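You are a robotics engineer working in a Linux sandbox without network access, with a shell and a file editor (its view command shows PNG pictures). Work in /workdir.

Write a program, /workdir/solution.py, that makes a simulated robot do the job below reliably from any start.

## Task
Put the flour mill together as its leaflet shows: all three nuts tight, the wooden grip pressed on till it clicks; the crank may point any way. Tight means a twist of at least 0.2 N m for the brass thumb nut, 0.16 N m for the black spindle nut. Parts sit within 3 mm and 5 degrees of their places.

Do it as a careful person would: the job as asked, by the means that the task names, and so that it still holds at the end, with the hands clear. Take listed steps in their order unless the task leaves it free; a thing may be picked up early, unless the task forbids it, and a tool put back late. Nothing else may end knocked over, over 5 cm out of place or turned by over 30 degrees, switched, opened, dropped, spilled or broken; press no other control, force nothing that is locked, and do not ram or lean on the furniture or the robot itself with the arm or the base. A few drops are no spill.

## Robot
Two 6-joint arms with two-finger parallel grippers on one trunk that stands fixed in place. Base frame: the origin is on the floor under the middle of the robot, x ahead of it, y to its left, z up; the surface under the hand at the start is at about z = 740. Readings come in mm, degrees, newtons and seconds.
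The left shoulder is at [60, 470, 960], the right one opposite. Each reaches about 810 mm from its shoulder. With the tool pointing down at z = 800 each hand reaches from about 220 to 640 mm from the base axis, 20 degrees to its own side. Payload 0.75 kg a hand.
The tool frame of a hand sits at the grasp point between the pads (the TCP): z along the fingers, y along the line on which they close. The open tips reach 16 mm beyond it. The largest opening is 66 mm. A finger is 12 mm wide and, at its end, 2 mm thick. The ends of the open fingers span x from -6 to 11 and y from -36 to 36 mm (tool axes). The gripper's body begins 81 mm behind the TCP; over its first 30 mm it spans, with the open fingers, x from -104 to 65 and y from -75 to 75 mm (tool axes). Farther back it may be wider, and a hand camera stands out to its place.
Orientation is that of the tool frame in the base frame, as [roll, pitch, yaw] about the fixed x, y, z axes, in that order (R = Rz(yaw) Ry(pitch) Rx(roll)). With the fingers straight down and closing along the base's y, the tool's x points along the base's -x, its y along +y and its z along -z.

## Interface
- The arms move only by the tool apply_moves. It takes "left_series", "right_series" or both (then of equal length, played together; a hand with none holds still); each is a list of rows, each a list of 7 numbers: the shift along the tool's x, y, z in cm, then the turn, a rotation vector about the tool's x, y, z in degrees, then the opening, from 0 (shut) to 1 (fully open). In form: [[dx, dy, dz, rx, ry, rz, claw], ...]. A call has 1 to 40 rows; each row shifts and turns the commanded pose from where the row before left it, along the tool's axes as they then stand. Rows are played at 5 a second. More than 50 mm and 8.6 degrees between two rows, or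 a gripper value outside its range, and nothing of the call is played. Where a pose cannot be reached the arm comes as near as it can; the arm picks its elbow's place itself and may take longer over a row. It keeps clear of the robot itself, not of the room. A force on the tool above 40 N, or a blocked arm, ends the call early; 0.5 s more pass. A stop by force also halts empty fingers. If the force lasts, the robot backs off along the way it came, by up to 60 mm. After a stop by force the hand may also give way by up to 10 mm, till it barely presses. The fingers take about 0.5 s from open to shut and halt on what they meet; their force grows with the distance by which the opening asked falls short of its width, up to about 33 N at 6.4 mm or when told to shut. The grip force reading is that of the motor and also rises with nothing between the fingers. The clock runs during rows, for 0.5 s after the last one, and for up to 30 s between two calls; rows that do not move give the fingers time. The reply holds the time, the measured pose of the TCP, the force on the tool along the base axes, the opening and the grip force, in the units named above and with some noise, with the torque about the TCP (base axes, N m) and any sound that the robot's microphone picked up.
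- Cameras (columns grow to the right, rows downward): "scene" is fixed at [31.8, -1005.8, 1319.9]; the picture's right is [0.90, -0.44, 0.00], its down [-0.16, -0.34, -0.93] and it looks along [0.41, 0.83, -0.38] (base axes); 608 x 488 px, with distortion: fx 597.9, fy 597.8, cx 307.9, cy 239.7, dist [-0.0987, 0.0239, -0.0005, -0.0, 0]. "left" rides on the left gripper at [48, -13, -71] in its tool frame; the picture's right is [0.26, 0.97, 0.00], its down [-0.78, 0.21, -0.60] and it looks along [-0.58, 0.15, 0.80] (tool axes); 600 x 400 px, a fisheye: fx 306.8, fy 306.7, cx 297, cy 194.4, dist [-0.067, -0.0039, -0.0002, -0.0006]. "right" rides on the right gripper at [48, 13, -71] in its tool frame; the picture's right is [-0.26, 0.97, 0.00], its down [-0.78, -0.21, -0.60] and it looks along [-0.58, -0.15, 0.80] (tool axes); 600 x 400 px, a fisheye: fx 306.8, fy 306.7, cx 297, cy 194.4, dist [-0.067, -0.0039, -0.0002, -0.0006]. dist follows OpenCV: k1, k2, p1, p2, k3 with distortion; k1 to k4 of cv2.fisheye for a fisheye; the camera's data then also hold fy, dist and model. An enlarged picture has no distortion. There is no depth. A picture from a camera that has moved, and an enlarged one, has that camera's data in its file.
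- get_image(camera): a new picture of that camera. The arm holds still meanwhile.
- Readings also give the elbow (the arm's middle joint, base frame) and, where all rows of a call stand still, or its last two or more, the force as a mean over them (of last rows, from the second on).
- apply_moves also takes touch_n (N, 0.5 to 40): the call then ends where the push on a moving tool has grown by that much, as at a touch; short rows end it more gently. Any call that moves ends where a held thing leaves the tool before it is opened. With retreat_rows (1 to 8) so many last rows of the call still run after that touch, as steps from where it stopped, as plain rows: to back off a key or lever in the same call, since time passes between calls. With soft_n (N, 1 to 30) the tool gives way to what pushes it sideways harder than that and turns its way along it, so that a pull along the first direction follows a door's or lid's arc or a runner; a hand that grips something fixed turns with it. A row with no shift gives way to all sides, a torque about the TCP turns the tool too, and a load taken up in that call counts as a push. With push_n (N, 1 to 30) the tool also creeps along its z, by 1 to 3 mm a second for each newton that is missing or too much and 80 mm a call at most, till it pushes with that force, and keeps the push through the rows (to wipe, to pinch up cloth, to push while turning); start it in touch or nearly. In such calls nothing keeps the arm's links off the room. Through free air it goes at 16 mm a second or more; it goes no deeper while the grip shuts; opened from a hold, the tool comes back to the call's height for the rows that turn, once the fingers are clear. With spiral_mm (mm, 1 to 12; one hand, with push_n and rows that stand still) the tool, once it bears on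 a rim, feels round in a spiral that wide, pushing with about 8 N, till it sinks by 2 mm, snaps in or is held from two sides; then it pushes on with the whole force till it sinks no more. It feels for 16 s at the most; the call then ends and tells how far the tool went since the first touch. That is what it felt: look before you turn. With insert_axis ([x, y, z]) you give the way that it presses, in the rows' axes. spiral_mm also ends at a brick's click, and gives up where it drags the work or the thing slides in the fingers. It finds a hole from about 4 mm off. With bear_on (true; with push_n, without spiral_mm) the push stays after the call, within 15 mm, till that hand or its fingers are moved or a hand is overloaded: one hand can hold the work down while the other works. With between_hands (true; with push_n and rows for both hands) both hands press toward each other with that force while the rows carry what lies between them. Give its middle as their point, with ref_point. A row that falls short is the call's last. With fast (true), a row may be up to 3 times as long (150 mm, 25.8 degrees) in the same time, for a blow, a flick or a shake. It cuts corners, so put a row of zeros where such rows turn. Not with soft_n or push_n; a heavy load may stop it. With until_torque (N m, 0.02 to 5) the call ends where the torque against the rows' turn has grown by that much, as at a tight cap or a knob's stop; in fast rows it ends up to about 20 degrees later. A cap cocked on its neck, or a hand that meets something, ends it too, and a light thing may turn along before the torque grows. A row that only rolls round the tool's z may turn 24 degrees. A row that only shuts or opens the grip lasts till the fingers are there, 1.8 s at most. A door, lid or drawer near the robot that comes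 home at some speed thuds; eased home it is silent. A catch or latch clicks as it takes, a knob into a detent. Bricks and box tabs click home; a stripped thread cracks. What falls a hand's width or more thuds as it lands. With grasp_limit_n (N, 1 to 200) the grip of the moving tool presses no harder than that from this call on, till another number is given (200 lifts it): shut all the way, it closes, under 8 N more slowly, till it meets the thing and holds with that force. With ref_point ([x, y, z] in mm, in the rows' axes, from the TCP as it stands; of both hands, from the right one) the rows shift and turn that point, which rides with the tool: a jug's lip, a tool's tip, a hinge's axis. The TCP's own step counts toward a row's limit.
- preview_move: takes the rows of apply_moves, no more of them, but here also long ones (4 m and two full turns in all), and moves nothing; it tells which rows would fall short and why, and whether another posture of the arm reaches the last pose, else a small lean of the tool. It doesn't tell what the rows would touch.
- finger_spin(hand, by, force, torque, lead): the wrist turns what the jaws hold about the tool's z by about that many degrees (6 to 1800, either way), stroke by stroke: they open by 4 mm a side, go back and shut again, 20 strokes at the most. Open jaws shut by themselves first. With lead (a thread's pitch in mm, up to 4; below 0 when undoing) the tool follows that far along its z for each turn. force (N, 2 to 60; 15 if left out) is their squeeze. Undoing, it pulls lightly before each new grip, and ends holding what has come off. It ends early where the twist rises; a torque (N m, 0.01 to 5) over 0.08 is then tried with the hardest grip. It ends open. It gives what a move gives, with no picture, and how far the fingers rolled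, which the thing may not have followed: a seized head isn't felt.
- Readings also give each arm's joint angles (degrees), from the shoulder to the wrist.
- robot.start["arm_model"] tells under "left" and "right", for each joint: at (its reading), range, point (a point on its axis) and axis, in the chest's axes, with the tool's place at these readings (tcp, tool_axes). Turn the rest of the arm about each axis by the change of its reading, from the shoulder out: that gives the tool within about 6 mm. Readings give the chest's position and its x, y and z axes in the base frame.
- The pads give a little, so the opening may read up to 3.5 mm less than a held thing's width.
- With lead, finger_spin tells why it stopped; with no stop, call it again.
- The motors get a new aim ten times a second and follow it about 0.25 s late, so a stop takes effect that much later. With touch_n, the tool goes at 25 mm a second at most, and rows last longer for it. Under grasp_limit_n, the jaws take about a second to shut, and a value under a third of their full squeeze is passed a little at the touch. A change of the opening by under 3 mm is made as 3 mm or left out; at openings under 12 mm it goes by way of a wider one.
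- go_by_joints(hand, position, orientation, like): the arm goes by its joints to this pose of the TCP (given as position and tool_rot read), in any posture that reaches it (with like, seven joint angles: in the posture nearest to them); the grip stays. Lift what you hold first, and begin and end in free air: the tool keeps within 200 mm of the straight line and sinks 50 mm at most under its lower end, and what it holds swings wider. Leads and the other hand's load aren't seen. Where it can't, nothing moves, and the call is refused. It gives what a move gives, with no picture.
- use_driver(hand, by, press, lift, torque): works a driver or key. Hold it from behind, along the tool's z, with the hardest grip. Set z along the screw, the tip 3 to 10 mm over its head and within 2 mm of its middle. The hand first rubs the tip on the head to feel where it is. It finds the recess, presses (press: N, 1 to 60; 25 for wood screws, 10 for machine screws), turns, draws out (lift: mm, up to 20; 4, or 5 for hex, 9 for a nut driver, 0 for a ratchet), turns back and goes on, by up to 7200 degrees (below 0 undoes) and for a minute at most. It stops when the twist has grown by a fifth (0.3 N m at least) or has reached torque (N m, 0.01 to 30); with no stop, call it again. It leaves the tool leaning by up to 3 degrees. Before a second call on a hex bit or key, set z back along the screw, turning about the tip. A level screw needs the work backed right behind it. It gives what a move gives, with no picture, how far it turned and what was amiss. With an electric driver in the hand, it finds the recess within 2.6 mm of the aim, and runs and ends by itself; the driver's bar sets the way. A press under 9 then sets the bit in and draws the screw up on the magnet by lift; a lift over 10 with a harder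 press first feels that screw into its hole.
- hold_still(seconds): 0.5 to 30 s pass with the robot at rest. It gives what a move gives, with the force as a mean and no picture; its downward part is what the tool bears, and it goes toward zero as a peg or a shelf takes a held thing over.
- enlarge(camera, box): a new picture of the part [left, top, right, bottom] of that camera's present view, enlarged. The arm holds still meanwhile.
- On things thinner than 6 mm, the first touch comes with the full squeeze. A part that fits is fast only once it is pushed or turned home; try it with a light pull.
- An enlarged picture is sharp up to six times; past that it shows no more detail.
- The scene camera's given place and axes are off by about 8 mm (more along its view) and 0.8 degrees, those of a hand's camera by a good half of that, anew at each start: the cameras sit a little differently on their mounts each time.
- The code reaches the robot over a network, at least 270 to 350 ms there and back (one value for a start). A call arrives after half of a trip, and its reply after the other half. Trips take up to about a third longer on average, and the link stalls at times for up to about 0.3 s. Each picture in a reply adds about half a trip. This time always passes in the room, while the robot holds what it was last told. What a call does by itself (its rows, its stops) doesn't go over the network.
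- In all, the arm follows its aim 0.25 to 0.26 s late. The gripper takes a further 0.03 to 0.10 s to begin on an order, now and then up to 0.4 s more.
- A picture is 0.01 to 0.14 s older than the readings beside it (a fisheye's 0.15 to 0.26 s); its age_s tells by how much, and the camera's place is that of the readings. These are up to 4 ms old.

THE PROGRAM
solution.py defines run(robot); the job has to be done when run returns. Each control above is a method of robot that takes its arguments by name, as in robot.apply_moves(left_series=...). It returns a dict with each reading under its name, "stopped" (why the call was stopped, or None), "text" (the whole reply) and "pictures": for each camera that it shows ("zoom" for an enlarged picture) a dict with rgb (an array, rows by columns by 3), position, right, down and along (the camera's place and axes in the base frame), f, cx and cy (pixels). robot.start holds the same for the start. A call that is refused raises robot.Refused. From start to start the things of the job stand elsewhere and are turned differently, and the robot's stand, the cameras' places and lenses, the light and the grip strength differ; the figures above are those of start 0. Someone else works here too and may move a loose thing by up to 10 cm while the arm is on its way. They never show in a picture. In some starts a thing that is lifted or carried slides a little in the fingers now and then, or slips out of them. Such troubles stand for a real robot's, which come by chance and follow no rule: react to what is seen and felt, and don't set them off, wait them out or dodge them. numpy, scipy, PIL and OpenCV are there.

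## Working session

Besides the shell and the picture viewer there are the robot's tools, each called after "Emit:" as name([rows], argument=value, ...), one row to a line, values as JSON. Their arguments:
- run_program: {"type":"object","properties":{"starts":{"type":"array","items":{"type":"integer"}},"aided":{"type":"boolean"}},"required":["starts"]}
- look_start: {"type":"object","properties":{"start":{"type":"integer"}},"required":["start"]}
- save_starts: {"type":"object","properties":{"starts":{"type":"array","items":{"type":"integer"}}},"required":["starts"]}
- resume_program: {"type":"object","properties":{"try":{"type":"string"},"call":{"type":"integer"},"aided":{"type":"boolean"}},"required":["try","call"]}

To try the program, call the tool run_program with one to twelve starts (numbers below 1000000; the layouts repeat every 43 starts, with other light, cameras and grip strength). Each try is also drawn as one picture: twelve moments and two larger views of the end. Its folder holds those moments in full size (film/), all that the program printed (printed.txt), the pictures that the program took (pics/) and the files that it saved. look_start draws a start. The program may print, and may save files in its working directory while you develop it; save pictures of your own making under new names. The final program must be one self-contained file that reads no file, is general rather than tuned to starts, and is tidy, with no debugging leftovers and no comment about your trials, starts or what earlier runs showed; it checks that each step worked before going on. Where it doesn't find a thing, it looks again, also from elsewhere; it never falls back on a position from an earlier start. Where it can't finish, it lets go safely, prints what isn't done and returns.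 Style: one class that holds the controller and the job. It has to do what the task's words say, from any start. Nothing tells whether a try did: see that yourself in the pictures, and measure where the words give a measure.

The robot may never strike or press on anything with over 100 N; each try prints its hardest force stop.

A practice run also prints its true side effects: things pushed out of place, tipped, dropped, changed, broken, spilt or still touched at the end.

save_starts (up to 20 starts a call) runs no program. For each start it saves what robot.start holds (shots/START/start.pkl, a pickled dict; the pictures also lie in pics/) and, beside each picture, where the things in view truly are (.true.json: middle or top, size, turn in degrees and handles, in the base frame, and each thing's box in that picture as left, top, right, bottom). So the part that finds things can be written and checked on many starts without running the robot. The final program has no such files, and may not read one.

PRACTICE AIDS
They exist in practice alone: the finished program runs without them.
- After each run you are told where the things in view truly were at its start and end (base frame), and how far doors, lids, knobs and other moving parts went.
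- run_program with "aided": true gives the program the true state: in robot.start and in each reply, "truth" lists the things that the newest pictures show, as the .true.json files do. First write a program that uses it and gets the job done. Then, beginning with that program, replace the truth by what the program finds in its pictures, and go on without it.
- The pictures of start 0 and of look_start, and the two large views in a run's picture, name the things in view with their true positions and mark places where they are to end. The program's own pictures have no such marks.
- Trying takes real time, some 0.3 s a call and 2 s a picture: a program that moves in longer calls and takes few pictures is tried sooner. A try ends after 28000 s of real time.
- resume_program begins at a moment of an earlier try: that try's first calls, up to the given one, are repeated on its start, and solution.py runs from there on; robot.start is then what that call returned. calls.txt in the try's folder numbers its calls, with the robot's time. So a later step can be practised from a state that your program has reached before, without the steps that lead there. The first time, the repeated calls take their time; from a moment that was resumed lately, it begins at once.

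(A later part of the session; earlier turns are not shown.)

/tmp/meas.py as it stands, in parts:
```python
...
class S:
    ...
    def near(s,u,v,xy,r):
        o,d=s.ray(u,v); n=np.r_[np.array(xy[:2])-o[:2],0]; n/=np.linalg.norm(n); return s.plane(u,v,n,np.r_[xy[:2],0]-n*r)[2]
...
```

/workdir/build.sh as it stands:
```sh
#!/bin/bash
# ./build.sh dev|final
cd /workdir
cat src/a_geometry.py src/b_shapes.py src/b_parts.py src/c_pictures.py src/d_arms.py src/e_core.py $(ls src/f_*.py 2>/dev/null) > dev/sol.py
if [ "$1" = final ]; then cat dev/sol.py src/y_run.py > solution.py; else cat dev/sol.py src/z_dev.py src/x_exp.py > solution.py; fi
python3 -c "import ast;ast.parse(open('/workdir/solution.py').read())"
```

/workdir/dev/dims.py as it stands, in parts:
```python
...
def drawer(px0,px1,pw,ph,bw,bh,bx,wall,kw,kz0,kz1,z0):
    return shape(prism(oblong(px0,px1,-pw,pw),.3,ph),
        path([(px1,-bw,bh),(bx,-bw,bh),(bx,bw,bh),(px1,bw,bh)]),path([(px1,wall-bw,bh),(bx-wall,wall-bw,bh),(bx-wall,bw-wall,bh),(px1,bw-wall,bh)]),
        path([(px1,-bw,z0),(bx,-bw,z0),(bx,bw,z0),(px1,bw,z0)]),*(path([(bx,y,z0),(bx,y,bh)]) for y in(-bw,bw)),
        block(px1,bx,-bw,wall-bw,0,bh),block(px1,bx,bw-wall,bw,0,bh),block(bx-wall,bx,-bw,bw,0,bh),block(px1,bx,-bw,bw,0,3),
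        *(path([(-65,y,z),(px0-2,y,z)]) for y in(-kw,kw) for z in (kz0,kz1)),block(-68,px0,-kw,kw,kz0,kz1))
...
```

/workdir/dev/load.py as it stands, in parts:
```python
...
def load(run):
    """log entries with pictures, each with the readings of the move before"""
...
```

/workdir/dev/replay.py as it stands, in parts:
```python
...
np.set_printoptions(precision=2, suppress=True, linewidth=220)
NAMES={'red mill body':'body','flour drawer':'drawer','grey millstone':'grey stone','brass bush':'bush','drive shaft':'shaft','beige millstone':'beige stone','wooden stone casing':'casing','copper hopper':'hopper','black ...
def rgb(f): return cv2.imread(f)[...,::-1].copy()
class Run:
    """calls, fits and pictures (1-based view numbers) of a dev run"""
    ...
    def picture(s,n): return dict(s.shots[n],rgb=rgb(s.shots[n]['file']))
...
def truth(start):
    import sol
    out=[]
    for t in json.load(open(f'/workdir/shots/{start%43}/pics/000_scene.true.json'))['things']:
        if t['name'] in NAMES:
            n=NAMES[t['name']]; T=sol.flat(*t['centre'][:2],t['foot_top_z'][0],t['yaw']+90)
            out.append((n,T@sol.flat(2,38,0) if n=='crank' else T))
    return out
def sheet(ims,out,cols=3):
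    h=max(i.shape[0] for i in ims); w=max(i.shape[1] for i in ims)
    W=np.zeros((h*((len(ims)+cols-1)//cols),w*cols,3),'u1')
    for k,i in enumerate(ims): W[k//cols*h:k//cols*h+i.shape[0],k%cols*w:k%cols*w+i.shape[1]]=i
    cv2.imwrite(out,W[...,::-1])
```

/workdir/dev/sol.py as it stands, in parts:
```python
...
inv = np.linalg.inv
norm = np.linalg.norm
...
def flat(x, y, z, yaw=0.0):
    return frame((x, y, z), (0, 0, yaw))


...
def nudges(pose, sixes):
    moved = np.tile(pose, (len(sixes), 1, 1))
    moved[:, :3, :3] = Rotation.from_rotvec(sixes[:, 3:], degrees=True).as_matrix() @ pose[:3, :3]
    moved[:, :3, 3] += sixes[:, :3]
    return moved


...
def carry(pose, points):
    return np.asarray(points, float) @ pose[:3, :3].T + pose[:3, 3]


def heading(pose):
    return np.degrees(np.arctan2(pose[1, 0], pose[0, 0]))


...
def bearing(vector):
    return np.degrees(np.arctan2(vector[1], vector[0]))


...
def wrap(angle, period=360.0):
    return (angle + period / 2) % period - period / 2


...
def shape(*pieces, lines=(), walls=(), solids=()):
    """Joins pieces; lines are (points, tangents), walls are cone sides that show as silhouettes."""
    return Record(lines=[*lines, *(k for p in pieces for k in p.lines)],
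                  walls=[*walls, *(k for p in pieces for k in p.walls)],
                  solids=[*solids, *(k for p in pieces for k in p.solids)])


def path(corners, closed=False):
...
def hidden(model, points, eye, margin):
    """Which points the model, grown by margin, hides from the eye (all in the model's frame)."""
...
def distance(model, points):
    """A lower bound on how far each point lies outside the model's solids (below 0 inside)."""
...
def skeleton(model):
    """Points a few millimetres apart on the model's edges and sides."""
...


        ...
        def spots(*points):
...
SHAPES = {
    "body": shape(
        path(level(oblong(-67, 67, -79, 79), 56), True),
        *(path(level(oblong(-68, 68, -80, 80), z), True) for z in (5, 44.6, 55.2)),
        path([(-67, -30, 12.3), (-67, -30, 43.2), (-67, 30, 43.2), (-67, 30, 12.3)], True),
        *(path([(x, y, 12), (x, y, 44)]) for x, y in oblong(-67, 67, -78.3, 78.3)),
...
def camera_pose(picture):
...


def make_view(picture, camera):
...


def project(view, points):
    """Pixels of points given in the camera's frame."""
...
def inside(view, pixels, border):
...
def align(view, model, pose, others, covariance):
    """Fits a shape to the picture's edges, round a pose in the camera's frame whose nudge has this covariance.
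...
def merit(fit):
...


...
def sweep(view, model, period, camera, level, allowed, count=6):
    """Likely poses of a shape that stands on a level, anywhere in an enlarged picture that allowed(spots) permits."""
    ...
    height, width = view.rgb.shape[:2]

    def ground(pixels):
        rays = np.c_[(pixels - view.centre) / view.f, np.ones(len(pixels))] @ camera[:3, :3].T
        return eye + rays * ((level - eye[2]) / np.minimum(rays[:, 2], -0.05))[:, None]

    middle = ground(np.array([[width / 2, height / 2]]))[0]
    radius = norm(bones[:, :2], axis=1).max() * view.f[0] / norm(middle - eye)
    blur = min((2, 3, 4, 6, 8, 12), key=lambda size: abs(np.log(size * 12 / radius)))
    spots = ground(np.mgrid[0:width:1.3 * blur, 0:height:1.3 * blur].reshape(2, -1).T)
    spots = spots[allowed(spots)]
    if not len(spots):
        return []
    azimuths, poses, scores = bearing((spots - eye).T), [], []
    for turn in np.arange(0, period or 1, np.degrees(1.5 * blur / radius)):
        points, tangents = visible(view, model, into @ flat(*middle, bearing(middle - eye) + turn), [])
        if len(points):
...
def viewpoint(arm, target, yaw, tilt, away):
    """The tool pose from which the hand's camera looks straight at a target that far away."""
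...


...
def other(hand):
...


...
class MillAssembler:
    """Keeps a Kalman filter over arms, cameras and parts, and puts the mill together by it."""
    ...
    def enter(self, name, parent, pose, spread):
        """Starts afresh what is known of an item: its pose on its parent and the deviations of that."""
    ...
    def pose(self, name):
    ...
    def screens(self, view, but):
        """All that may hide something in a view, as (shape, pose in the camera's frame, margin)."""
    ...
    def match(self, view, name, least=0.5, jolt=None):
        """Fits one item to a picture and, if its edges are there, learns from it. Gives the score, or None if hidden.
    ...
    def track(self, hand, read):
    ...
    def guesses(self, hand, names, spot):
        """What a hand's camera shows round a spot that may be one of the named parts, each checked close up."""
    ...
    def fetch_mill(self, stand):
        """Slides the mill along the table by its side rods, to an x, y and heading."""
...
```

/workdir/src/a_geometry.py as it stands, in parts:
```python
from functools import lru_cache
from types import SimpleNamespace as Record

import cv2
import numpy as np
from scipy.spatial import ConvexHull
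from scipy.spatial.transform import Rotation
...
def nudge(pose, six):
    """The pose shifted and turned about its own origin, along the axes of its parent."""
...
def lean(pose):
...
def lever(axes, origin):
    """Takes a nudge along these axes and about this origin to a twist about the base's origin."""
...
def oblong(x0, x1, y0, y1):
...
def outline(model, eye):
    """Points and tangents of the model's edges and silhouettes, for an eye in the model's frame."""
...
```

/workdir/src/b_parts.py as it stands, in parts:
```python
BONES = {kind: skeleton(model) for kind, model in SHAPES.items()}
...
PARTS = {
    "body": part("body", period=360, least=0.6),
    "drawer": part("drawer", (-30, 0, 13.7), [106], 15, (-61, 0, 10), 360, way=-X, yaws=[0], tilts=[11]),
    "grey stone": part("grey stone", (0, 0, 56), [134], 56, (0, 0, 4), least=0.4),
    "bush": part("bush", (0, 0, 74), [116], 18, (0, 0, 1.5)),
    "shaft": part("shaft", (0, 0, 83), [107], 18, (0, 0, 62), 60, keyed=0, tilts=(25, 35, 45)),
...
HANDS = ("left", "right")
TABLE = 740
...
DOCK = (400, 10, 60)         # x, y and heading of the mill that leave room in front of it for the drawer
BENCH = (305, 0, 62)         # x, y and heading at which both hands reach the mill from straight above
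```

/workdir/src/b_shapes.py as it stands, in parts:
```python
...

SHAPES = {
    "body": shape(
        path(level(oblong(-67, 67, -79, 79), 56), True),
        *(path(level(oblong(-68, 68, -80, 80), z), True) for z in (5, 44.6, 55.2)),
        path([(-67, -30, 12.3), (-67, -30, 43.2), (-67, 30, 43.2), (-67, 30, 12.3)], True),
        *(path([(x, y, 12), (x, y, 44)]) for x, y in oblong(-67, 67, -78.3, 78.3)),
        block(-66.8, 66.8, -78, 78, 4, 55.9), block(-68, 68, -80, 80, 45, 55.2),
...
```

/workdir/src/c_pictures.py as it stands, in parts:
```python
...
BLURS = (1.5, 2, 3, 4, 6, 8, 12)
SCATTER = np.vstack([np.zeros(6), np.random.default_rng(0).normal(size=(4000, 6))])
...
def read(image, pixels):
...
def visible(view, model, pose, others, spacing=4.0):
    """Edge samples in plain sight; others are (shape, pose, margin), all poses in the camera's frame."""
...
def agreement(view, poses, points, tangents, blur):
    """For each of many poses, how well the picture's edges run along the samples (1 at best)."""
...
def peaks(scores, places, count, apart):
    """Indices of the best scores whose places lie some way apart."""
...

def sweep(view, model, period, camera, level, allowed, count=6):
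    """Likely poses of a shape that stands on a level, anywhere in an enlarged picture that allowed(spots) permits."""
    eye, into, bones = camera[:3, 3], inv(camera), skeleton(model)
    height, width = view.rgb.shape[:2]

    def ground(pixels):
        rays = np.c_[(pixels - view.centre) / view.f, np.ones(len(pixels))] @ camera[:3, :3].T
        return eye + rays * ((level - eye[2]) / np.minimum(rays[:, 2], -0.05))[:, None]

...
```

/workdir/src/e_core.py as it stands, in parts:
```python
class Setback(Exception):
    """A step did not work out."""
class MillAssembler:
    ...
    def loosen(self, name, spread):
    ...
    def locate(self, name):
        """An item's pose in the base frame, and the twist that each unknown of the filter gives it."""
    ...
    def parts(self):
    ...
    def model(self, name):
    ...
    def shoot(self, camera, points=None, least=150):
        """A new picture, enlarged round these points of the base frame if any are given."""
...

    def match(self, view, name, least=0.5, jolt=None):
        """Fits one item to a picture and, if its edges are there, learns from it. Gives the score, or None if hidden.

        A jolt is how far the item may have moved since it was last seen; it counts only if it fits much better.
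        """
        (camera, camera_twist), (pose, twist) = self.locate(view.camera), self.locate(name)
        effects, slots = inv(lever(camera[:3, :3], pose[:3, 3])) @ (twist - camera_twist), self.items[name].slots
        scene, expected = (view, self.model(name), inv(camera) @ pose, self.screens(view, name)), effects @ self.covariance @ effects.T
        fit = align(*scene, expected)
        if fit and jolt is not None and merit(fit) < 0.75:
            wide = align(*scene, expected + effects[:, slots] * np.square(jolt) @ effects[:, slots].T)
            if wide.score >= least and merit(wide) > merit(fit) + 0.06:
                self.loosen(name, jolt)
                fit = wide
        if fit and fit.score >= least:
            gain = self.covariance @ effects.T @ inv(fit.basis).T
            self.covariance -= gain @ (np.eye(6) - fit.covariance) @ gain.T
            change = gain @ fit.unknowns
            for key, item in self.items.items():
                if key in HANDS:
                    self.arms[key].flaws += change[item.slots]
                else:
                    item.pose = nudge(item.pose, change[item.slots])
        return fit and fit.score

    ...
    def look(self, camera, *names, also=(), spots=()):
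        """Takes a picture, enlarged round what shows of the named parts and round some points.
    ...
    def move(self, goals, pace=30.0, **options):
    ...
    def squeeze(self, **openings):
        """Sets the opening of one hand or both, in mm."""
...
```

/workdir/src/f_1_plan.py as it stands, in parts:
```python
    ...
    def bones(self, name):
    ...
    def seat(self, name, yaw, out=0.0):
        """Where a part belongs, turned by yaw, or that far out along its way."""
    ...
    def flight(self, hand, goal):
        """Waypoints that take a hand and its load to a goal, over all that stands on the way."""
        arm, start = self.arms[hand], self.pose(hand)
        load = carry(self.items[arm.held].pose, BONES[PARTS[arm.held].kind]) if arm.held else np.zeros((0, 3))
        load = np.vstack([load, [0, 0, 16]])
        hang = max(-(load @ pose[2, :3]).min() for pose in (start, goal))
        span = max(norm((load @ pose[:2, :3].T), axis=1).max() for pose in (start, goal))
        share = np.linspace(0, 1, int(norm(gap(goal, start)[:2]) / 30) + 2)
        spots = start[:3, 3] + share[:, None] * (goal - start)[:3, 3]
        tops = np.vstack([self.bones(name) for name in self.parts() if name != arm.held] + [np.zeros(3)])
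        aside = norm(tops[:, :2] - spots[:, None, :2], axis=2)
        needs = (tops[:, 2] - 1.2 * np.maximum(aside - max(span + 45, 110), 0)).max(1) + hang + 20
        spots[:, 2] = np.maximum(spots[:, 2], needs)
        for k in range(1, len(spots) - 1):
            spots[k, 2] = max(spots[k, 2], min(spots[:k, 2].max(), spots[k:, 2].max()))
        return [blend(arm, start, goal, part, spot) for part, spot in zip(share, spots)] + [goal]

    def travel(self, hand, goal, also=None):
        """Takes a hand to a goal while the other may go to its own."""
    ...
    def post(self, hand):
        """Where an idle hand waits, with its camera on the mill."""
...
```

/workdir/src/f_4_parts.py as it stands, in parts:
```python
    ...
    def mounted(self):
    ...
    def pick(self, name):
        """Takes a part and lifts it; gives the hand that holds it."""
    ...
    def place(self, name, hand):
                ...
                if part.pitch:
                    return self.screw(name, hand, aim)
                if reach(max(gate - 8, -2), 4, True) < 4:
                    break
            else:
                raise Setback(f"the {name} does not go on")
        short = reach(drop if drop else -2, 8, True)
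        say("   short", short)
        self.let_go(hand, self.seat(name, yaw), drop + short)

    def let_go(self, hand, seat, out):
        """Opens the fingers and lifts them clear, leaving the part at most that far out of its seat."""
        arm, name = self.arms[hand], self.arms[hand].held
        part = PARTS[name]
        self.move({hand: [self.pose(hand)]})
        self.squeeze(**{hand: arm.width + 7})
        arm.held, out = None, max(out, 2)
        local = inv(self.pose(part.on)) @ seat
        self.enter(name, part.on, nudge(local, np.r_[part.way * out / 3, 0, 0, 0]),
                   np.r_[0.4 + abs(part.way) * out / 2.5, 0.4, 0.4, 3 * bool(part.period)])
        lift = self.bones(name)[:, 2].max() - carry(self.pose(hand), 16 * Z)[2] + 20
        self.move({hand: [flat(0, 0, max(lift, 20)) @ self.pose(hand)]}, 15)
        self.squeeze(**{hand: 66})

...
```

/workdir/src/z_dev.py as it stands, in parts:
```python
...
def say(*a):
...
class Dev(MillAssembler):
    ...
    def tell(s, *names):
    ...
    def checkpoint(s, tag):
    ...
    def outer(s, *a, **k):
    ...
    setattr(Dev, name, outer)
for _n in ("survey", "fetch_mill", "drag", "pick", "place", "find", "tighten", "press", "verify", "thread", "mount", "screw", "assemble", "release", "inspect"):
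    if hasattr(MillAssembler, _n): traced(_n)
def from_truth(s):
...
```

```bash
cd /workdir && cat > dev/guess.py <<'EOF'
import sys; sys.path.insert(0,'/workdir/dev')
from replay import *; from sol import *
for run in sys.argv[1:]:
    st=int(run.split('start')[1]); G=pickle.load(open(f'/workdir/runs/{run}/guesses.pkl','rb')); Tr=truth(st); out=[]
    for k in SHAPES:
        per=[p.period for p in PARTS.values() if p.kind==k][0]; good={}; bad=[]
        for g in G:
            if g['kind']!=k: continue
            W=g['pose']; i,near=min(enumerate(Tr),key=lambda t:distance(SHAPES[t[1][0]],carry(inv(t[1][1]),carry(W,BONES[k]))).clip(0).mean()); d=distance(SHAPES[near[0]],carry(inv(near[1]),carry(W,BONES[k]))).min()
            if near[0]==k and norm(near[1][:2,3]-W[:2,3])<22 and abs(wrap(heading(W)-heading(near[1]),per or 1))<12: good.setdefault(i,[]).append(round(g['score']*100))
            else: bad.append((round(g['score']*100),near[0][:3] if d<8 else '-'))
        out.append(f"{k[:5]} {'|'.join(','.join(map(str,sorted(v)[::-1][:2])) for v in good.values()) or 'NONE'} / {' '.join('%d%s'%b for b in sorted(bad)[::-1][:2])}")
    print(st,'; '.join(out))
EOF
python3 dev/guess.py $(cd runs; ls -d 023_*); grep guesses runs/023_start0/log.txt; grep body runs/023_start0/log.txt
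```

```text
0 body 83,82 / 83bod 76bod; drawe 86 / 51bod 47bod; grey  62 / 71bei 70bei; bush 93,66 / 61- 53-; shaft NONE / 47pil 42pil; beige 77,75 / 47gre 46cas; casin 93,93 / ; hoppe 92,92 / 30bod 22cas; pilla 87,87|94,92 / 59sha 55gri; bridg 68,61 / 50bri 47bri; crank 84,84 / 53bod 50bod; thumb 90,90|92,91 / 60gri 59gri; spind 86,85 / 47- 38cra; grip 79,77 / 83thu 78thu
13 body 86,81 / 86bod 86bod; drawe 89 / 38dra 38cra; grey  61 / 65bei 62bei; bush 89,88 / 64- 60-; shaft 67,55 / 46pil 46pil; beige 69,68 / 46gre 45gre; casin 96,96 / ; hoppe 89,88 / 20cas 19cas; pilla 93,92|88,86 / 56sha 53sha; bridg 90,90 / 46bei 43bri; crank 89 / 52cra 50cra; thumb 89,89|90,90 / 67gri 46-; spind 91,86 / 47cra 43-; grip 85,82 / 85thu 81thu
2 body 81,81 / 80bod 80bod; drawe 90 / 33gri 25cra; grey  69,62 / 69cas 69cas; bush 95,95 / 61- 58-; shaft 73 / 48pil 47pil; beige 75,75 / 51gre 49gre; casin 95,94 / ; hoppe 91,91 / 24cas 21cas; pilla 83,83|94,77 / 61sha 56-; bridg 69,47 / 46spi 46spi; crank 82,82 / 61bod 52bod; thumb 90,90|92,91 / 64gri 58gri; spind 88,83 / 50- 43cra; grip 77,73 / 84thu 80thu
4 body 85,85 / 84bod 77bod; drawe 87 / 34dra 33bri; grey  66 / 66cas 66cas; bush 94,85 / 53- 51-; shaft 73 / 48pil 46pil; beige 75,72 / 58bei 47gre; casin 94,94 / ; hoppe 89,89 / 22cas; pilla 87,87|91,72 / 51spi 50sha; bridg 49 / 50bri 48gre; crank 80,79 / 44cra 36pil; thumb 92,91|93,93 / 67gri 65gri; spind 90,88 / 57- 43-; grip 81,79 / 84thu 77thu
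6 body 78,74 / 78bod 78bod; drawe 87,87 / 55dra 34gri; grey  64 / 71bei 71bei; bush 94,91 / 47- 43-; shaft 76,65 / 48pil 47pil; beige 77,75 / 66bei 64bei; casin 91,91 / ; hoppe 90,90 / 22cas 21cas; pilla 94,93|95,71 / 62sha 59sha; bridg 91,48 / 47bod 44bei; crank 74,74 / 66bod 63bod; thumb 93,89|92,92 / 68gri 63gri; spind 90,89 / 72- 60-; grip 82,79 / 73thu 73thu
9 body 82,82 / 82bod 79bod; drawe 88,88 / 34dra 27cra; grey  62,44 / 67cas 63cas; bush 94,94 / 60- 55-; shaft NONE / 46pil 45pil; beige 73,71 / 55bei 39spi; casin 95,95 / ; hoppe 89,89 / 24cas 21cas; pilla 90,86|93,67 / 53sha 51spi; bridg 91,69 / 55bod 40-; crank 84,84 / 56bod 55bod; thumb 91,91|91,86 / 63gri 60gri; spind 87,87 / 69- 56-; grip 79,78 / 82thu 76thu
guesses 40 13.380517900000001 18
guesses 79 16.079918484 31
guesses 109 12.918058729000002 41
guesses 143 13.850324809000007 50
   v009 left  body          ok  0.83 n1194 u1.4 [-0.   0.1  0.3  2.3 -1.5 -0. ] 0.5s
   v010 right body          ok  0.75 n1050 u1.8 [13.6 12.9  5.8  0.4 -2.3 -1.2] 0.8s
   v011 left  body          ok  0.85 n 829 u1.3 [-2.4  0.6  0.2  0.1 -0.  -0.1] 0.3s
   v019 right body          ok  0.78 n 481 u1.1 [-0.  -0.2 -1.4 -0.   0.   0.1] 0.2s
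   v032 left  body          ok  0.68 n 132 u1.5 [ 1.1  1.2 -1.2  0.1 -0.   0.1] 0.3s
   v042 right body          hidden
```

```bash
cd /workdir && cat > dev/wides.py <<'EOF'
import sys,copy; sys.path.insert(0,'/workdir/dev')
from replay import *; from sol import *
def wides(run):
    R=Run(run); s=MillAssembler(R); G=pickle.load(open(R.dir+'/guesses.pkl','rb')); out=[]; F={f['view']:f['name'] for f in R.fits}
    for n in range(1,len(R.shots)):
        p=R.shots[n]; box=R.calls[p['call']][1]['box']; h=p['camera']
        if n not in F and box[2]-box[0]<319: continue
        p=R.picture(n); s.track(h,camera_pose(p)@inv(s.arms[h].mount)); v=make_view(p,h+' camera')
        if n in F:
            if F[n]=='body' and 'body' not in s.items:
                b=max((g for g in G if g['kind']=='body'),key=lambda g:g['score'])['pose']; s.enter("body", None, flat(*b[:2, 3], TABLE, wrap(heading(b), 180)), [20, 20, 1, .05, .05, 4])
            s.match(v,F[n])
        elif 'body' in s.items:
            d={k:copy.deepcopy(x) for k,x in s.__dict__.items() if k not in('robot','reply','lenses')}; out.append((n,h,d,dict(p,rgb=None)))
    return out
if __name__=='__main__':
    pickle.dump({r:wides(r) for r in sys.argv[1:]},open('/workdir/dev/wides.pkl','wb'))
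EOF
python3 dev/wides.py $(cd runs; ls -d 023_*) && python3 - <<'EOF'
import pickle,sys; sys.path.insert(0,'/workdir/dev')
from replay import *; import sol
W=pickle.load(open('/workdir/dev/wides.pkl','rb'))
print({r:[(n,h) for n,h,d,p in w] for r,w in W.items()})
sheet([cv2.resize(rgb(p['file']),None,fx=.7,fy=.7,interpolation=cv2.INTER_AREA) for r in ('023_start0','023_start9','023_start4') for n,h,d,p in W[r]][:12],'/tmp/m.png',4)
EOF
```

```text
{'023_start0': [], '023_start13': [], '023_start2': [], '023_start4': [], '023_start6': [], '023_start9': []}Traceback (most recent call last):
  File "<stdin>", line 5, in <module>
  File "/workdir/dev/replay.py", line 32, in sheet
    h=max(i.shape[0] for i in ims); w=max(i.shape[1] for i in ims)
ValueError: max() iterable argument is empty
```

View /tmp/m.png

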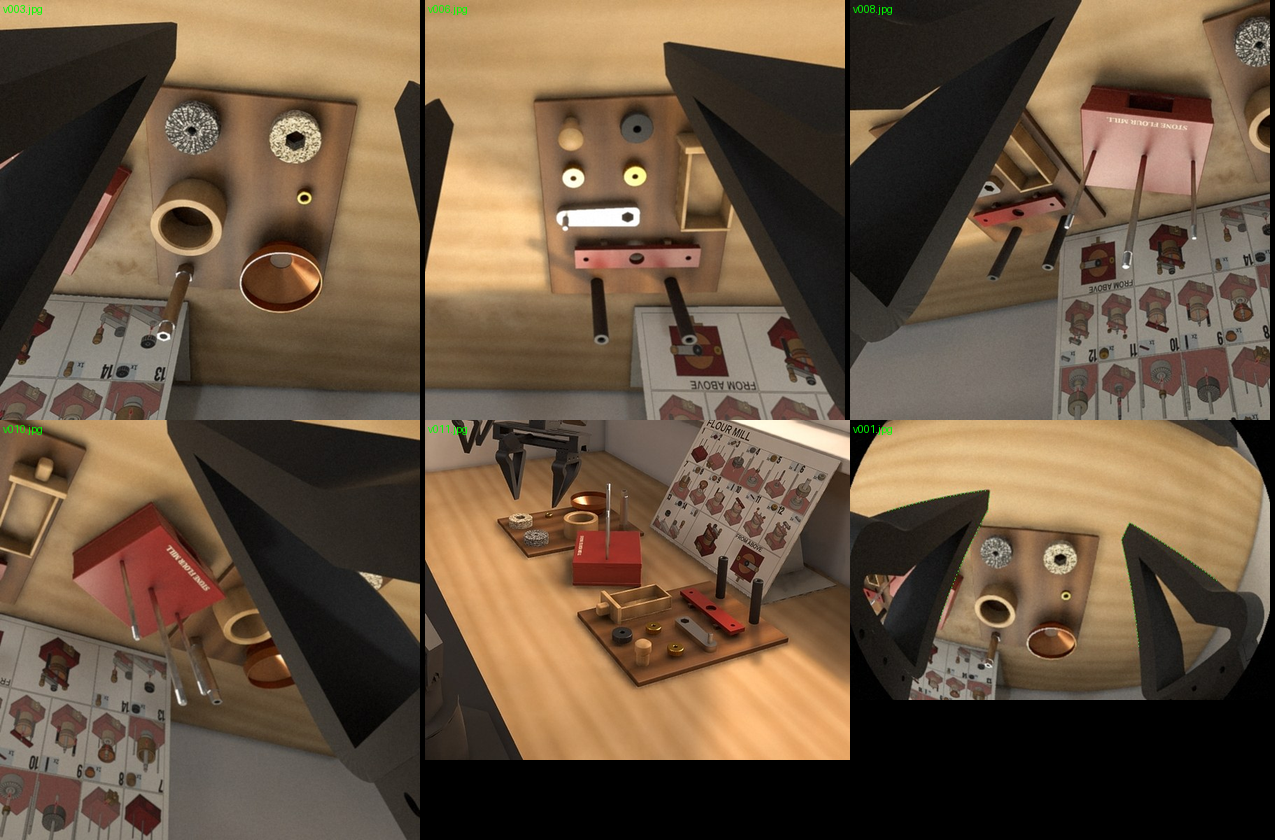

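```bash
cd /workdir && sed -i "s/box\[2\]-box\[0\]<319/box[2]-box[0]<260/" dev/wides.py && python3 dev/wides.py $(cd runs; ls -d 023_*) && python3 - <<'EOF'
import pickle,sys; sys.path.insert(0,'/workdir/dev')
from replay import *; import sol
W=pickle.load(open('/workdir/dev/wides.pkl','rb'))
print({r:[(n,h) for n,h,d,p in w] for r,w in W.items()})
sheet([cv2.resize(rgb(p['file']),None,fx=.65,fy=.65,interpolation=cv2.INTER_AREA) for r in ('023_start0','023_start4') for n,h,d,p in W[r]][:8],'/tmp/m.png',4)
EOF
```

```text
{'023_start0': [(12, 'left'), (20, 'right'), (33, 'left'), (43, 'right')], '023_start13': [(11, 'left'), (24, 'right'), (35, 'left'), (46, 'right')], '023_start2': [(11, 'left'), (25, 'right'), (41, 'left'), (49, 'right')], '023_start4': [(11, 'left'), (22, 'right'), (31, 'left'), (39, 'right')], '023_start6': [(10, 'left'), (20, 'right'), (29, 'left'), (42, 'right')], '023_start9': [(10, 'left'), (19, 'right'), (31, 'left'), (38, 'right')]}
```

View /tmp/m.png

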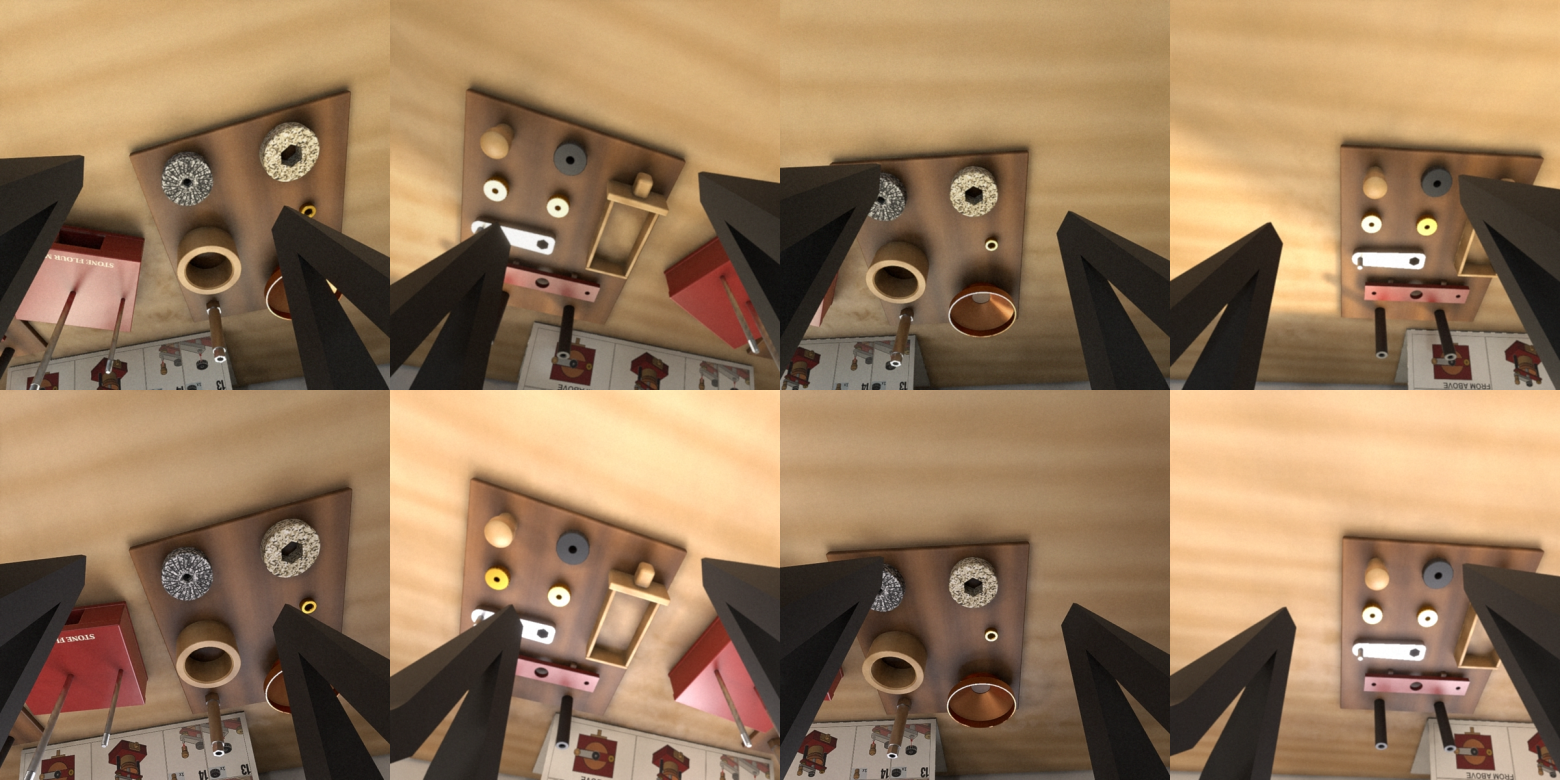

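```bash
cd /workdir && cat > /tmp/t2.py <<'EOF'
import sys,time,inspect; sys.path.insert(0,'/workdir/dev')
from replay import *; import sol; from sol import *
W=pickle.load(open('/workdir/dev/wides.pkl','rb'))
src=inspect.getsource(sol.sweep).replace("count=6","count=6,blur=2").replace("    blur = min(","    _ = min("); exec(src,sol.__dict__)
for k,blurs in (('shaft',(1.5,2,3,4)),('bridge',(2,3,4,6)),('grey stone',(2,3,4,6)),('crank',(3,4,6)),('grip',(2,3)),('drawer',(3,4,6))):
  per=[p.period for p in PARTS.values() if p.kind==k][0]
  for blur in blurs:
    ranks=[];t=time.time()
    for r,w in W.items():
        T=[p for n,p in truth(int(r.split('start')[1])) if n==k][0]
        for n,h,d,p in w:
            if (h=='left')!=(T[1,3]>0): continue
            s=MillAssembler.__new__(MillAssembler); s.__dict__.update(d); v=make_view(dict(p,rgb=rgb(p['file'])),h+' camera'); cam=s.pose(v.camera)
            def allowed(spots):
                free=norm(spots[:,:2]-s.arms[h].shoulder[:2],axis=1)<730
                for m,pl,_ in s.screens(v,None):
                    into=inv(cam@pl); free[free]=~hidden(m,carry(into,spots[free]),carry(into,cam[:3,3]),0)
                return free
            C=sol.sweep(v,SHAPES[k],per,cam,750,allowed,20,blur)
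            good=[i for i,P in enumerate(C) if norm(P[:2,3]-T[:2,3])<22 and (k=='shaft' or abs(wrap(heading(P)-heading(T),per or 1))<12)]
            ranks.append(good[0] if good else 99)
    print(k,blur,ranks,'%.1fs'%((time.time()-t)/len(ranks)))
EOF
python3 /tmp/t2.py
```

```text
Still running in the background as job /tmp/bash_jobs.1000/1adef5456131 (pid 4684).
```

```bash
sleep 45; cat /tmp/bash_jobs.1000/1adef5456131/stdout /tmp/bash_jobs.1000/1adef5456131/stderr; ps aux | grep t2.py | head -3; uptime
```

```text
agent     4708  0.0  0.0   4320  2648 ?        S    15:36   0:00 grep t2.py
 15:36:20 up  4:07,  0 users,  load average: 1.01, 1.05, 0.98
```

```bash
kill -INT 4687; sleep 2; cat /tmp/bash_jobs.1000/1adef5456131/stdout; tail -5 /tmp/bash_jobs.1000/1adef5456131/stderr
```

```text
shaft 1.5 [0, 0, 0, 1, 0, 0, 0, 0, 0, 0, 0, 0] 2.0s
shaft 2 [0, 4, 1, 1, 0, 2, 0, 3, 0, 0, 4, 8] 1.0s
shaft 3 [0, 2, 10, 4, 0, 3, 0, 4, 0, 0, 7, 5] 0.4s
shaft 4 [8, 17, 10, 12, 11, 1, 3, 4, 1, 1, 8, 6] 0.2s
bridge 2 [0, 0, 0, 0, 0, 0, 0, 0, 6, 0, 0, 0] 17.0s
bridge 3 [2, 0, 0, 0, 0, 0, 3, 0, 10, 1, 2, 0] 5.0s
bridge 4 [1, 2, 0, 0, 0, 5, 10, 0, 12, 2, 0, 0] 2.2s
bridge 6 [2, 1, 0, 0, 0, 1, 16, 0, 16, 0, 1, 0] 0.6s
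grey stone 2 [2, 4, 2, 6, 0, 2, 1, 8, 1, 7, 2, 6] 0.2s
grey stone 3 [1, 10, 2, 7, 2, 4, 1, 12, 0, 7, 2, 5] 0.1s
grey stone 4 [2, 13, 2, 8, 1, 3, 1, 6, 0, 13, 2, 10] 0.1s
grey stone 6 [1, 11, 3, 7, 1, 6, 1, 5, 1, 99, 2, 9] 0.1s
crank 3 [0, 0, 99, 0, 99, 0, 16, 0, 3, 0, 99, 0] 10.5s
crank 4 [99, 0, 99, 0, 99, 0, 19, 0, 99, 0, 99, 0] 4.6s
crank 6 [99, 3, 99, 0, 99, 0, 99, 0, 99, 0, 99, 0] 1.3s
grip 2 [1, 2, 3, 2, 2, 2, 1, 0, 0, 0, 1, 2] 0.2s
grip 3 [1, 0, 5, 3, 1, 2, 0, 0, 0, 0, 1, 0] 0.1s
drawer 3 [0, 99, 0, 99, 0, 99, 0, 99, 0, 99, 0, 99] 9.2s
drawer 4 [0, 99, 0, 99, 0, 99, 0, 99, 0, 99, 0, 99] 4.1s
            ~~~~~~~^^^^^^^^^^^^^^^^^^^^^^^^^^^^
  File "/workdir/dev/sol.py", line 341, in project
    def project(view, points):
    
KeyboardInterrupt
```

```bash
cd /workdir && python3 - <<'EOF'
p='/workdir/src/c_pictures.py'; s=open(p).read()
a=s.index("def sweep(")
s=s[:a]+'''def sweep(view, model, rest, period, camera, allowed, others):
    """Likely poses of a shape anywhere in an enlarged picture that allowed(spots) permits, the best first.

    The shape lies as the pose rest has it, but for a level shift and a turn that repeats every period degrees.
    """
    eye, into, level = camera[:3, 3], inv(camera), rest[2, 3]
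    height, width = view.rgb.shape[:2]

    def ground(pixels):
        rays = np.c_[(pixels - view.centre) / view.f, np.ones(len(pixels))] @ camera[:3, :3].T
        return eye + rays * ((level - eye[2]) / np.minimum(rays[:, 2], -0.05))[:, None]

    def polished(pose):
        points, tangents = visible(view, model, into @ pose, others, 7)
        share = len(points) / max(len(visible(view, model, into @ pose, [], 7)[0]), 1)
        if len(points) < 8:
            return 0, pose
        for size in (blur, blur / 2):
            batch = nudges(pose, SCATTER[:150] * [size / scale, size / scale, 2, 0.5, 0.5, 50 * size / radius * bool(period)])
            score = agreement(view, into @ batch, points, tangents, max(size / 2, 1.5))
            pose = batch[score.argmax()]
        return score.max() * share ** 0.3, pose

    middle = ground(np.array([[width / 2, height / 2]]))[0]
    scale = view.f[0] / norm(middle - eye)
    radius = scale * norm(carry(rest, skeleton(model))[:, :2], axis=1).max()
    blur = min(BLURS[1:], key=lambda size: abs(np.log(size * 13 / radius)))
    spots = ground(np.mgrid[0:width:1.3 * blur, 0:height:1.3 * blur].reshape(2, -1).T)
    spots = spots[allowed(spots)]
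    poses, scores = [np.zeros((0, 4, 4))], [[]]
    for turn in np.arange(0, period or 1, np.degrees(1.5 * blur / radius)) if len(spots) else ():
        points, tangents = visible(view, model, into @ flat(*middle[:2], 0, bearing(middle - eye) + turn) @ rest, [])
        few = slice(None, None, len(points) // 70 + 1)
        batch = nudges(rest, np.c_[spots[:, :2], 0 * spots, bearing((spots - eye).T) + turn])
        score = agreement(view, into @ batch, points[few], tangents[few], blur)
        best = np.argsort(-score)[:600 if period < 90 else 100]
        poses.append(batch[best])
        scores.append(score[best])
    poses = np.concatenate(poses)
    places = np.c_[poses[:, :2, 3], poses[:, :2, 1] * (30 if period > 90 else 0)]
    found = [polished(pose) for pose in poses[peaks(np.concatenate(scores), places, 30, 8)]]
    return [pose for score, pose in sorted(found, key=lambda pair: -pair[0]) if score > 0.25]
'''
open(p,'w').write(s)
EOF
./build.sh dev; cat > /tmp/t2.py <<'EOF'
import sys,time,inspect; sys.path.insert(0,'/workdir/dev')
from replay import *; import sol; from sol import *
W=pickle.load(open('/workdir/dev/wides.pkl','rb'))
for k in sys.argv[1:]:
    per=[p.period for p in PARTS.values() if p.kind==k][0]
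    ranks=[];t=time.time()
    for r,w in W.items():
        T=[p for n,p in truth(int(r.split('start')[1])) if n==k][0]
        for n,h,d,p in w:
            if (h=='left')!=(T[1,3]>0): continue
            s=MillAssembler.__new__(MillAssembler); s.__dict__.update(d); v=make_view(dict(p,rgb=rgb(p['file'])),h+' camera'); cam=s.pose(v.camera)
            allowed=lambda spots: norm(spots[:,:2]-s.arms[h].shoulder[:2],axis=1)<730
            C=sol.sweep(v,SHAPES[k],flat(0,0,750),per,cam,allowed,s.screens(v,None))
            good=[i for i,P in enumerate(C) if norm(P[:2,3]-T[:2,3])<22 and abs(wrap(heading(P)-heading(T),per or 1))<12]
            ranks.append(good[0] if good else 99)
    print(k,ranks,'%.1fs'%((time.time()-t)/len(ranks)),flush=True)
EOF
(timeout 200 python3 /tmp/t2.py shaft bridge "grey stone" &  timeout 200 python3 /tmp/t2.py crank drawer grip "beige stone"; wait)
```

```text
crank [0, 0, 99, 0, 99, 0, 99, 0, 99, 0, 99, 0] 1.0s
shaft [0, 0, 0, 99, 0, 0, 0, 99, 0, 0, 99, 99] 1.3s
bridge [0, 0, 0, 0, 4, 1, 99, 0, 99, 1, 99, 0] 0.5s
grey stone [5, 11, 11, 12, 1, 1, 3, 5, 3, 5, 6, 8] 0.2s
drawer [0, 99, 0, 99, 0, 99, 0, 99, 0, 99, 0, 99] 1.0s
grip [1, 4, 2, 3, 2, 4, 2, 4, 0, 0, 4, 4] 0.3s
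beige stone [0, 0, 0, 0, 0, 0, 0, 0, 0, 0, 0, 0] 0.8s
```

```bash
cd /workdir && cat > src/f_2_find.py <<'EOF'

    # ------------------------------------------------------------ finding the parts

    def station(self, hand, spot, away=400):
        """The tool pose from which a hand's camera overlooks a spot on the table."""
        arm = self.arms[hand]
        return viewpoint(arm, np.r_[spot, TABLE], bearing(spot - arm.shoulder[:2]), 0, away)

    def trial(self, view, kind, pose):
        """Fits a shape to a picture near a pose in the base frame, without learning from it."""
        (camera, twist), model, radius = self.locate(view.camera), SHAPES[kind], norm(BONES[kind][:, :2], axis=1).max()
        into, tilt = inv(camera), 0.5 + np.sqrt(np.diag(twist @ self.covariance @ twist.T)[3:5].max())
        axes, ray = np.kron(np.eye(2), into[:3, :3]), np.r_[carry(into, pose[:3, 3]), 0, 0, 0]
        spread = [1 + 0.03 * radius] * 3 + [tilt, tilt, max(3, 180 / radius)]
        fit = align(view, model, into @ pose, self.screens(view, None),
                    axes * np.square(spread) @ axes.T + np.outer(ray, ray) * (9 / norm(ray)) ** 2)
        if not fit:
            return Record(kind=kind, pose=pose, score=0.0)
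        showing = min(fit.count / max(len(visible(view, model, fit.pose, [])[0]), 1), 1)
        return Record(kind=kind, pose=camera @ fit.pose, score=merit(fit) * showing ** 0.3)

    def guesses(self, hand, pictures, names):
        """What may be one of the named parts in the first of some pictures; close-ups check it and join the pictures."""
        wide, camera, known, found = pictures[0], self.pose(hand + " camera"), self.things(), []

        def allowed(spots):
            free = norm(spots[:, :2] - self.arms[hand].shoulder[:2], axis=1) < 730
            for thing in known:
                free[free] = distance(SHAPES[thing.kind], carry(inv(thing.pose), spots[free] + 5 * Z)) > 0
            return free

        for kind, period in {PARTS[name].kind: PARTS[name].period for name in names}.items():
            poses = sweep(wide, SHAPES[kind], flat(0, 0, TABLE + 10 * (kind != "body")), period, camera, allowed, self.screens(wide, None))
            rough = [guess for guess in (self.trial(wide, kind, pose) for pose in poses[:8])
                     if guess.score > 0.35 and not any(overlap(guess, thing) for thing in known)]
            scores, places = np.array([guess.score for guess in rough]), np.array([guess.pose[:2, 3] for guess in rough])
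            for best in peaks(scores, places, 4, 12):
                points = carry(rough[best].pose, BONES[kind])
                views = [view for view in pictures[1:] if inside(view, project(view, carry(inv(camera), points)), 10).all()
                         and (view.f[0] > 4 * self.lenses[hand].f[0] or np.ptp(points, axis=0).max() > 90)]
                if not views:
                    views = [self.shoot(hand, points, 100)]
                    pictures += views
                found.append(self.trial(max(views, key=lambda view: view.f[0]), kind, rough[best].pose))
        return found

    def things(self):
        return [Record(kind=PARTS[name].kind, pose=self.pose(name)) for name in self.parts()]

    def missing(self, names):
        return [name for name in names if name not in self.parts()]

    def adopt(self, guesses, names, least):
        """Shares the guesses out among the missing parts and enters those that score well enough."""
        names, known = self.missing(names), self.things()
        open_guesses = [guess for guess in guesses if guess.score > 0.4 and not any(overlap(guess, thing) for thing in known)]
        for guess in best_choice(open_guesses, [PARTS[name].kind for name in names]):
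            if guess.score >= least:
                name = next(name for name in self.missing(names) if PARTS[name].kind == guess.kind)
                pose = flat(*guess.pose[:2, 3], max(guess.pose[2, 3], TABLE), heading(guess.pose))
                self.enter(name, None, pose, [8, 8, 4, 0.05, 0.05, 5 * bool(PARTS[name].period)])
        return len(self.missing(names)) < len(names)

    def search(self, names, spots, away=400):
        """Overlooks spots on the table in turn until the named parts are found."""
        guesses = []
        for spot in np.array(spots, float):
            if not self.missing(names):
                return
            hand = HANDS[int(spot[1] < 0)]
            self.travel(hand, self.station(hand, spot, away), self.post(other(hand)) if "body" in self.parts() else None)
            if "body" in self.parts():
                self.look(hand, "body")
            pictures = [self.shoot(hand, np.r_[spot, TABLE] + 0.44 * away * np.array([X, Y, -X, -Y]))]
            for _ in range(2):
                guesses += self.guesses(hand, pictures, self.missing(names))
                if not self.adopt(guesses, names, 0.8):
                    break
        self.adopt(guesses, names, 0.56)

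    def find(self, name):
        """Looks for a lost part round its last place, then for all loose parts all over the table."""
        last = self.items[name].pose[:2, 3] if name in self.items else np.array([550, 0])
        self.search([name], [last])
        self.search([name], last + [(0, 70), (0, -70), (-70, 0)], 340)
        if self.missing([name]):
            self.survey()
        if self.missing([name]):
            raise Setback(f"the {name} was not found")

    def survey(self):
        loose = [name for name in PARTS if name != "body" and name not in self.mounted()]
        for name in set(loose) & set(self.items):
            self.items[name].lost = True
        for spots, away in ROUNDS:
            self.search(loose, spots, away)

    def find_mill(self):
        """Finds the mill's body, and tells its front from its back by the mouth for the drawer."""
        for spots, away in [([(550, 40), (550, -40)], 400), *ROUNDS]:
            self.search(["body"], spots, away)
        if self.missing(["body"]):
            raise Setback("the mill's body was not found")
        body, mouths = self.pose("body"), []
        body = flat(*body[:2, 3], TABLE, wrap(heading(body), 180))
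        self.enter("body", None, body, [20, 20, 1, 0.05, 0.05, 4])
        self.move({hand: self.flight(hand, self.station(hand, body[:2, 3])) for hand in HANDS})
        for hand in HANDS:
            view = self.shoot(hand, self.bones("body"))
            self.match(view, "body")
            pose = inv(self.pose(view.camera)) @ self.pose("body")
            mouths.append(agreement(view, [pose], *outline(MOUTH, X), 2)[0])
        if max(mouths) < 0.3:
            self.items["body"].pose = self.pose("body") @ flat(0, 0, 0, 180)
        say("mouths", mouths)
EOF
python3 - <<'EOF'
p='/workdir/src/b_shapes.py'; s=open(p).read()
s=s.replace('''SHAPES = {
    "body": shape(
        path(level''','''MOUTH = path([(-67, -30, 12.3), (-67, -30, 43.2), (-67, 30, 43.2), (-67, 30, 12.3)], True)
SHAPES = {
    "body": shape(
        MOUTH, path(level''').replace('''        path([(-67, -30, 12.3), (-67, -30, 43.2), (-67, 30, 43.2), (-67, 30, 12.3)], True),
        *(path''','''        *(path''')
open(p,'w').write(s)
p='/workdir/src/b_parts.py'; s=open(p).read()
s=s.rstrip('\n')+'''
ROUNDS = [([(560, 170), (560, 310), (560, -170), (560, -310)], 400),  # spots to overlook, and from how far
          ([(x, side * y) for side in (1, -1) for x, y in ((640, 120), (640, 260), (500, 400), (470, 240), (470, 80))], 330),
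          ([(300, side * y) for side in (1, -1) for y in (30, 170, 320)], 380)]


def overlap(first, second):
    """Whether two things, each with a kind and a pose, would take up the same room."""
    return norm(first.pose[:3, 3] - second.pose[:3, 3]) < 220 and any(
        distance(SHAPES[a.kind], carry(inv(a.pose) @ b.pose, BONES[b.kind])).min() < -1 for a, b in ((first, second), (second, first)))


def best_choice(guesses, kinds):
    """The guesses with the best scores in all, such that none overlap and no kind comes up more often than in kinds."""
    if not guesses:
        return []
    limits = [([guess.kind == kind for guess in guesses], kinds.count(kind)) for kind in SHAPES]
    limits += [([guess is a or guess is b for guess in guesses], 1) for a, b in combinations(guesses, 2)
               if overlap(a, b) or norm(a.pose[:2, 3] - b.pose[:2, 3]) < 20]
    rows, most = zip(*limits)
    taken = milp([0.3 - guess.score for guess in guesses], integrality=1, bounds=(0, 1),
                 constraints=(np.array(rows, float), 0, most)).x
    return [guess for guess, share in zip(guesses, taken) if share > 0.5]


'''
open(p,'w').write(s)
p='/workdir/src/a_geometry.py'; s=open(p).read()
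s=s.replace("from functools import lru_cache\n","from functools import lru_cache\nfrom itertools import combinations\n").replace("from scipy.spatial import ConvexHull","from scipy.optimize import milp\nfrom scipy.spatial import ConvexHull")
open(p,'w').write(s)
p='/workdir/src/f_1_plan.py'; s=open(p).read()
s=s.replace("needs = (tops[:, 2] - 1.2 * np.maximum(aside - max(span + 45, 110), 0)).max(1) + hang + 20",
"needs = (tops[:, 2] - 1.2 * np.maximum(aside - max(span + 45, 110), 0)).max(1).clip(TABLE + 106) + hang + 20")
open(p,'w').write(s)
p='/workdir/src/f_4_parts.py'; s=open(p).read()
a=s.index("    def let_go")
s=s[:a]+'''    def let_go(self, hand, seat):
        """Opens the fingers and lifts them clear, taking the part to have sunk into its seat."""
        arm, name = self.arms[hand], self.arms[hand].held
        self.move({hand: [self.pose(hand)]})
        self.squeeze(**{hand: arm.width + 7})
        lift = self.bones(name)[:, 2].max() - carry(self.pose(hand), 16 * Z)[2] + 20
        arm.held = None
        self.enter(name, PARTS[name].on, inv(self.pose(PARTS[name].on)) @ seat, [0.5, 0.5, 0.7, 0.4, 0.4, 3 * bool(PARTS[name].period)])
        self.move({hand: [flat(0, 0, max(lift, 20)) @ self.pose(hand)]}, 15)
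        self.squeeze(**{hand: 66})

    def inspect(self, name, most):
        """How far out of its seat, up to the most given, both hands' cameras show a part; None if they don't show it."""
        part, item, outs = PARTS[name], self.items[name], np.arange(0, most + 2, 2.5)
        self.loosen("body", [0.5, 0.5, 0.05, 0.01, 0.01, 0.3])
        seated, views = item.pose, []
        for hand in HANDS:
            ends = [self.bones(name) + out * self.pose(part.on)[:3, :3] @ part.way for out in (0, most)]
            views.append(self.shoot(hand, np.vstack([*ends, carry(self.pose("body"), level(oblong(-40, 40, -64, 64), 56))])))
            self.match(views[-1], "body")
        scores = []
        for out in outs:
            item.pose = nudge(seated, np.r_[out * part.way, 0, 0, 0])
            fits = [self.fit(view, name)[0] for view in views]
            fits = [fit for fit in fits if fit and fit.count]
            scores.append(np.average([merit(fit) for fit in fits], weights=[fit.count ** 0.5 for fit in fits]) if fits else 0)
        say("   inspect", name, np.round(scores, 2))
        item.pose = nudge(seated, np.r_[outs[np.argmax(scores)] * part.way, 0, 0, 0])
        if max(scores) < part.least:
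            return None
        for view in views:
            self.match(view, name, part.least)
        say("   seat", name, (item.pose[:3, 3] - part.seat).round(2), "lean %.1f yaw %.1f" % (lean(item.pose), heading(item.pose)))
        return (item.pose[:3, 3] - part.seat) @ part.way
'''
s=s.replace('''        self.let_go(hand, self.seat(name, yaw), drop + short)
''','''        self.let_go(hand, self.seat(name, yaw))
        return drop + max(short, 0)
''')
open(p,'w').write(s)
p='/workdir/src/e_core.py'; s=open(p).read()
a=s.index("    def match("); b=s.index("        if fit and fit.score >= least:\n            gain")
s=s[:a]+'''    def fit(self, view, name, jolt=0):
        """Fits an item to a picture as far as the filter, and a jolt, allow; also tells how its unknowns nudge the item."""
        (camera, camera_twist), (pose, twist) = self.locate(view.camera), self.locate(name)
        effects = inv(lever(camera[:3, :3], pose[:3, 3])) @ (twist - camera_twist)
        own = effects[:, self.items[name].slots] * jolt
        return align(view, self.model(name), inv(camera) @ pose, self.screens(view, name),
                     effects @ self.covariance @ effects.T + own @ own.T), effects

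    def match(self, view, name, least=0.5, jolt=None):
        """Fits an item to a picture and, if its edges are there, learns from it. Gives the score, or None if hidden.

        A jolt is how far the item may have moved since it was last seen; it counts only if it fits much better.
        """
        fit, effects = self.fit(view, name)
        if fit and jolt is not None and merit(fit) < 0.75:
            wide = self.fit(view, name, jolt)[0]
            if wide.score >= least and merit(wide) > merit(fit) + 0.06:
                self.loosen(name, jolt)
                fit = wide
'''+s[b:]
open(p,'w').write(s)
EOF
cat > src/x_exp.py <<'EOF'
def experiment(s):
    if not s.resumed:
        if "truth" in s.robot.start: from_truth(s)
        s.move({h: [s.station(h, np.array((550, g * 40)))] for h, g in zip(HANDS, (1, -1))})
        for h in HANDS:
            v = s.shoot(h, carry(s.pose(h), [(0, -50, 16), (0, 50, 16), (0, 0, -20)])); s.match(v, h + " fingers")
        s.find_mill()
        if "truth" not in s.robot.start: s.survey()
        s.tell(*s.parts())
        s.fetch_mill(DOCK); s.tell("body"); s.checkpoint("body")
    for n in list(PARTS)[1:11]:
        if n in s.mounted(): continue
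        try: h = s.pick(n)
        except Setback:
            s.items[n].lost = True; s.find(n); h = s.pick(n)
        s.tell(n); out = s.place(n, h); out = s.inspect(n, out); s.tell(n, "body")
        if n == "drawer": s.fetch_mill(BENCH); s.tell(n, "body")
        s.checkpoint(n)
        if out is None or out > 2.5: break
EOF
sed -i 's/"survey", "fetch_mill"/"survey", "search", "find_mill", "fetch_mill"/' src/z_dev.py; ./build.sh dev; python3 -c "
import sys; sys.path.insert(0,'dev'); from sol import *
print([g.score for g in best_choice([Record(kind='bush',pose=flat(0,0,0),score=.8),Record(kind='bush',pose=flat(100,0,0),score=.9),Record(kind='casing',pose=flat(110,0,0),score=.9)],['bush','casing'])])"
```

```text
[0.8, 0.9]
```

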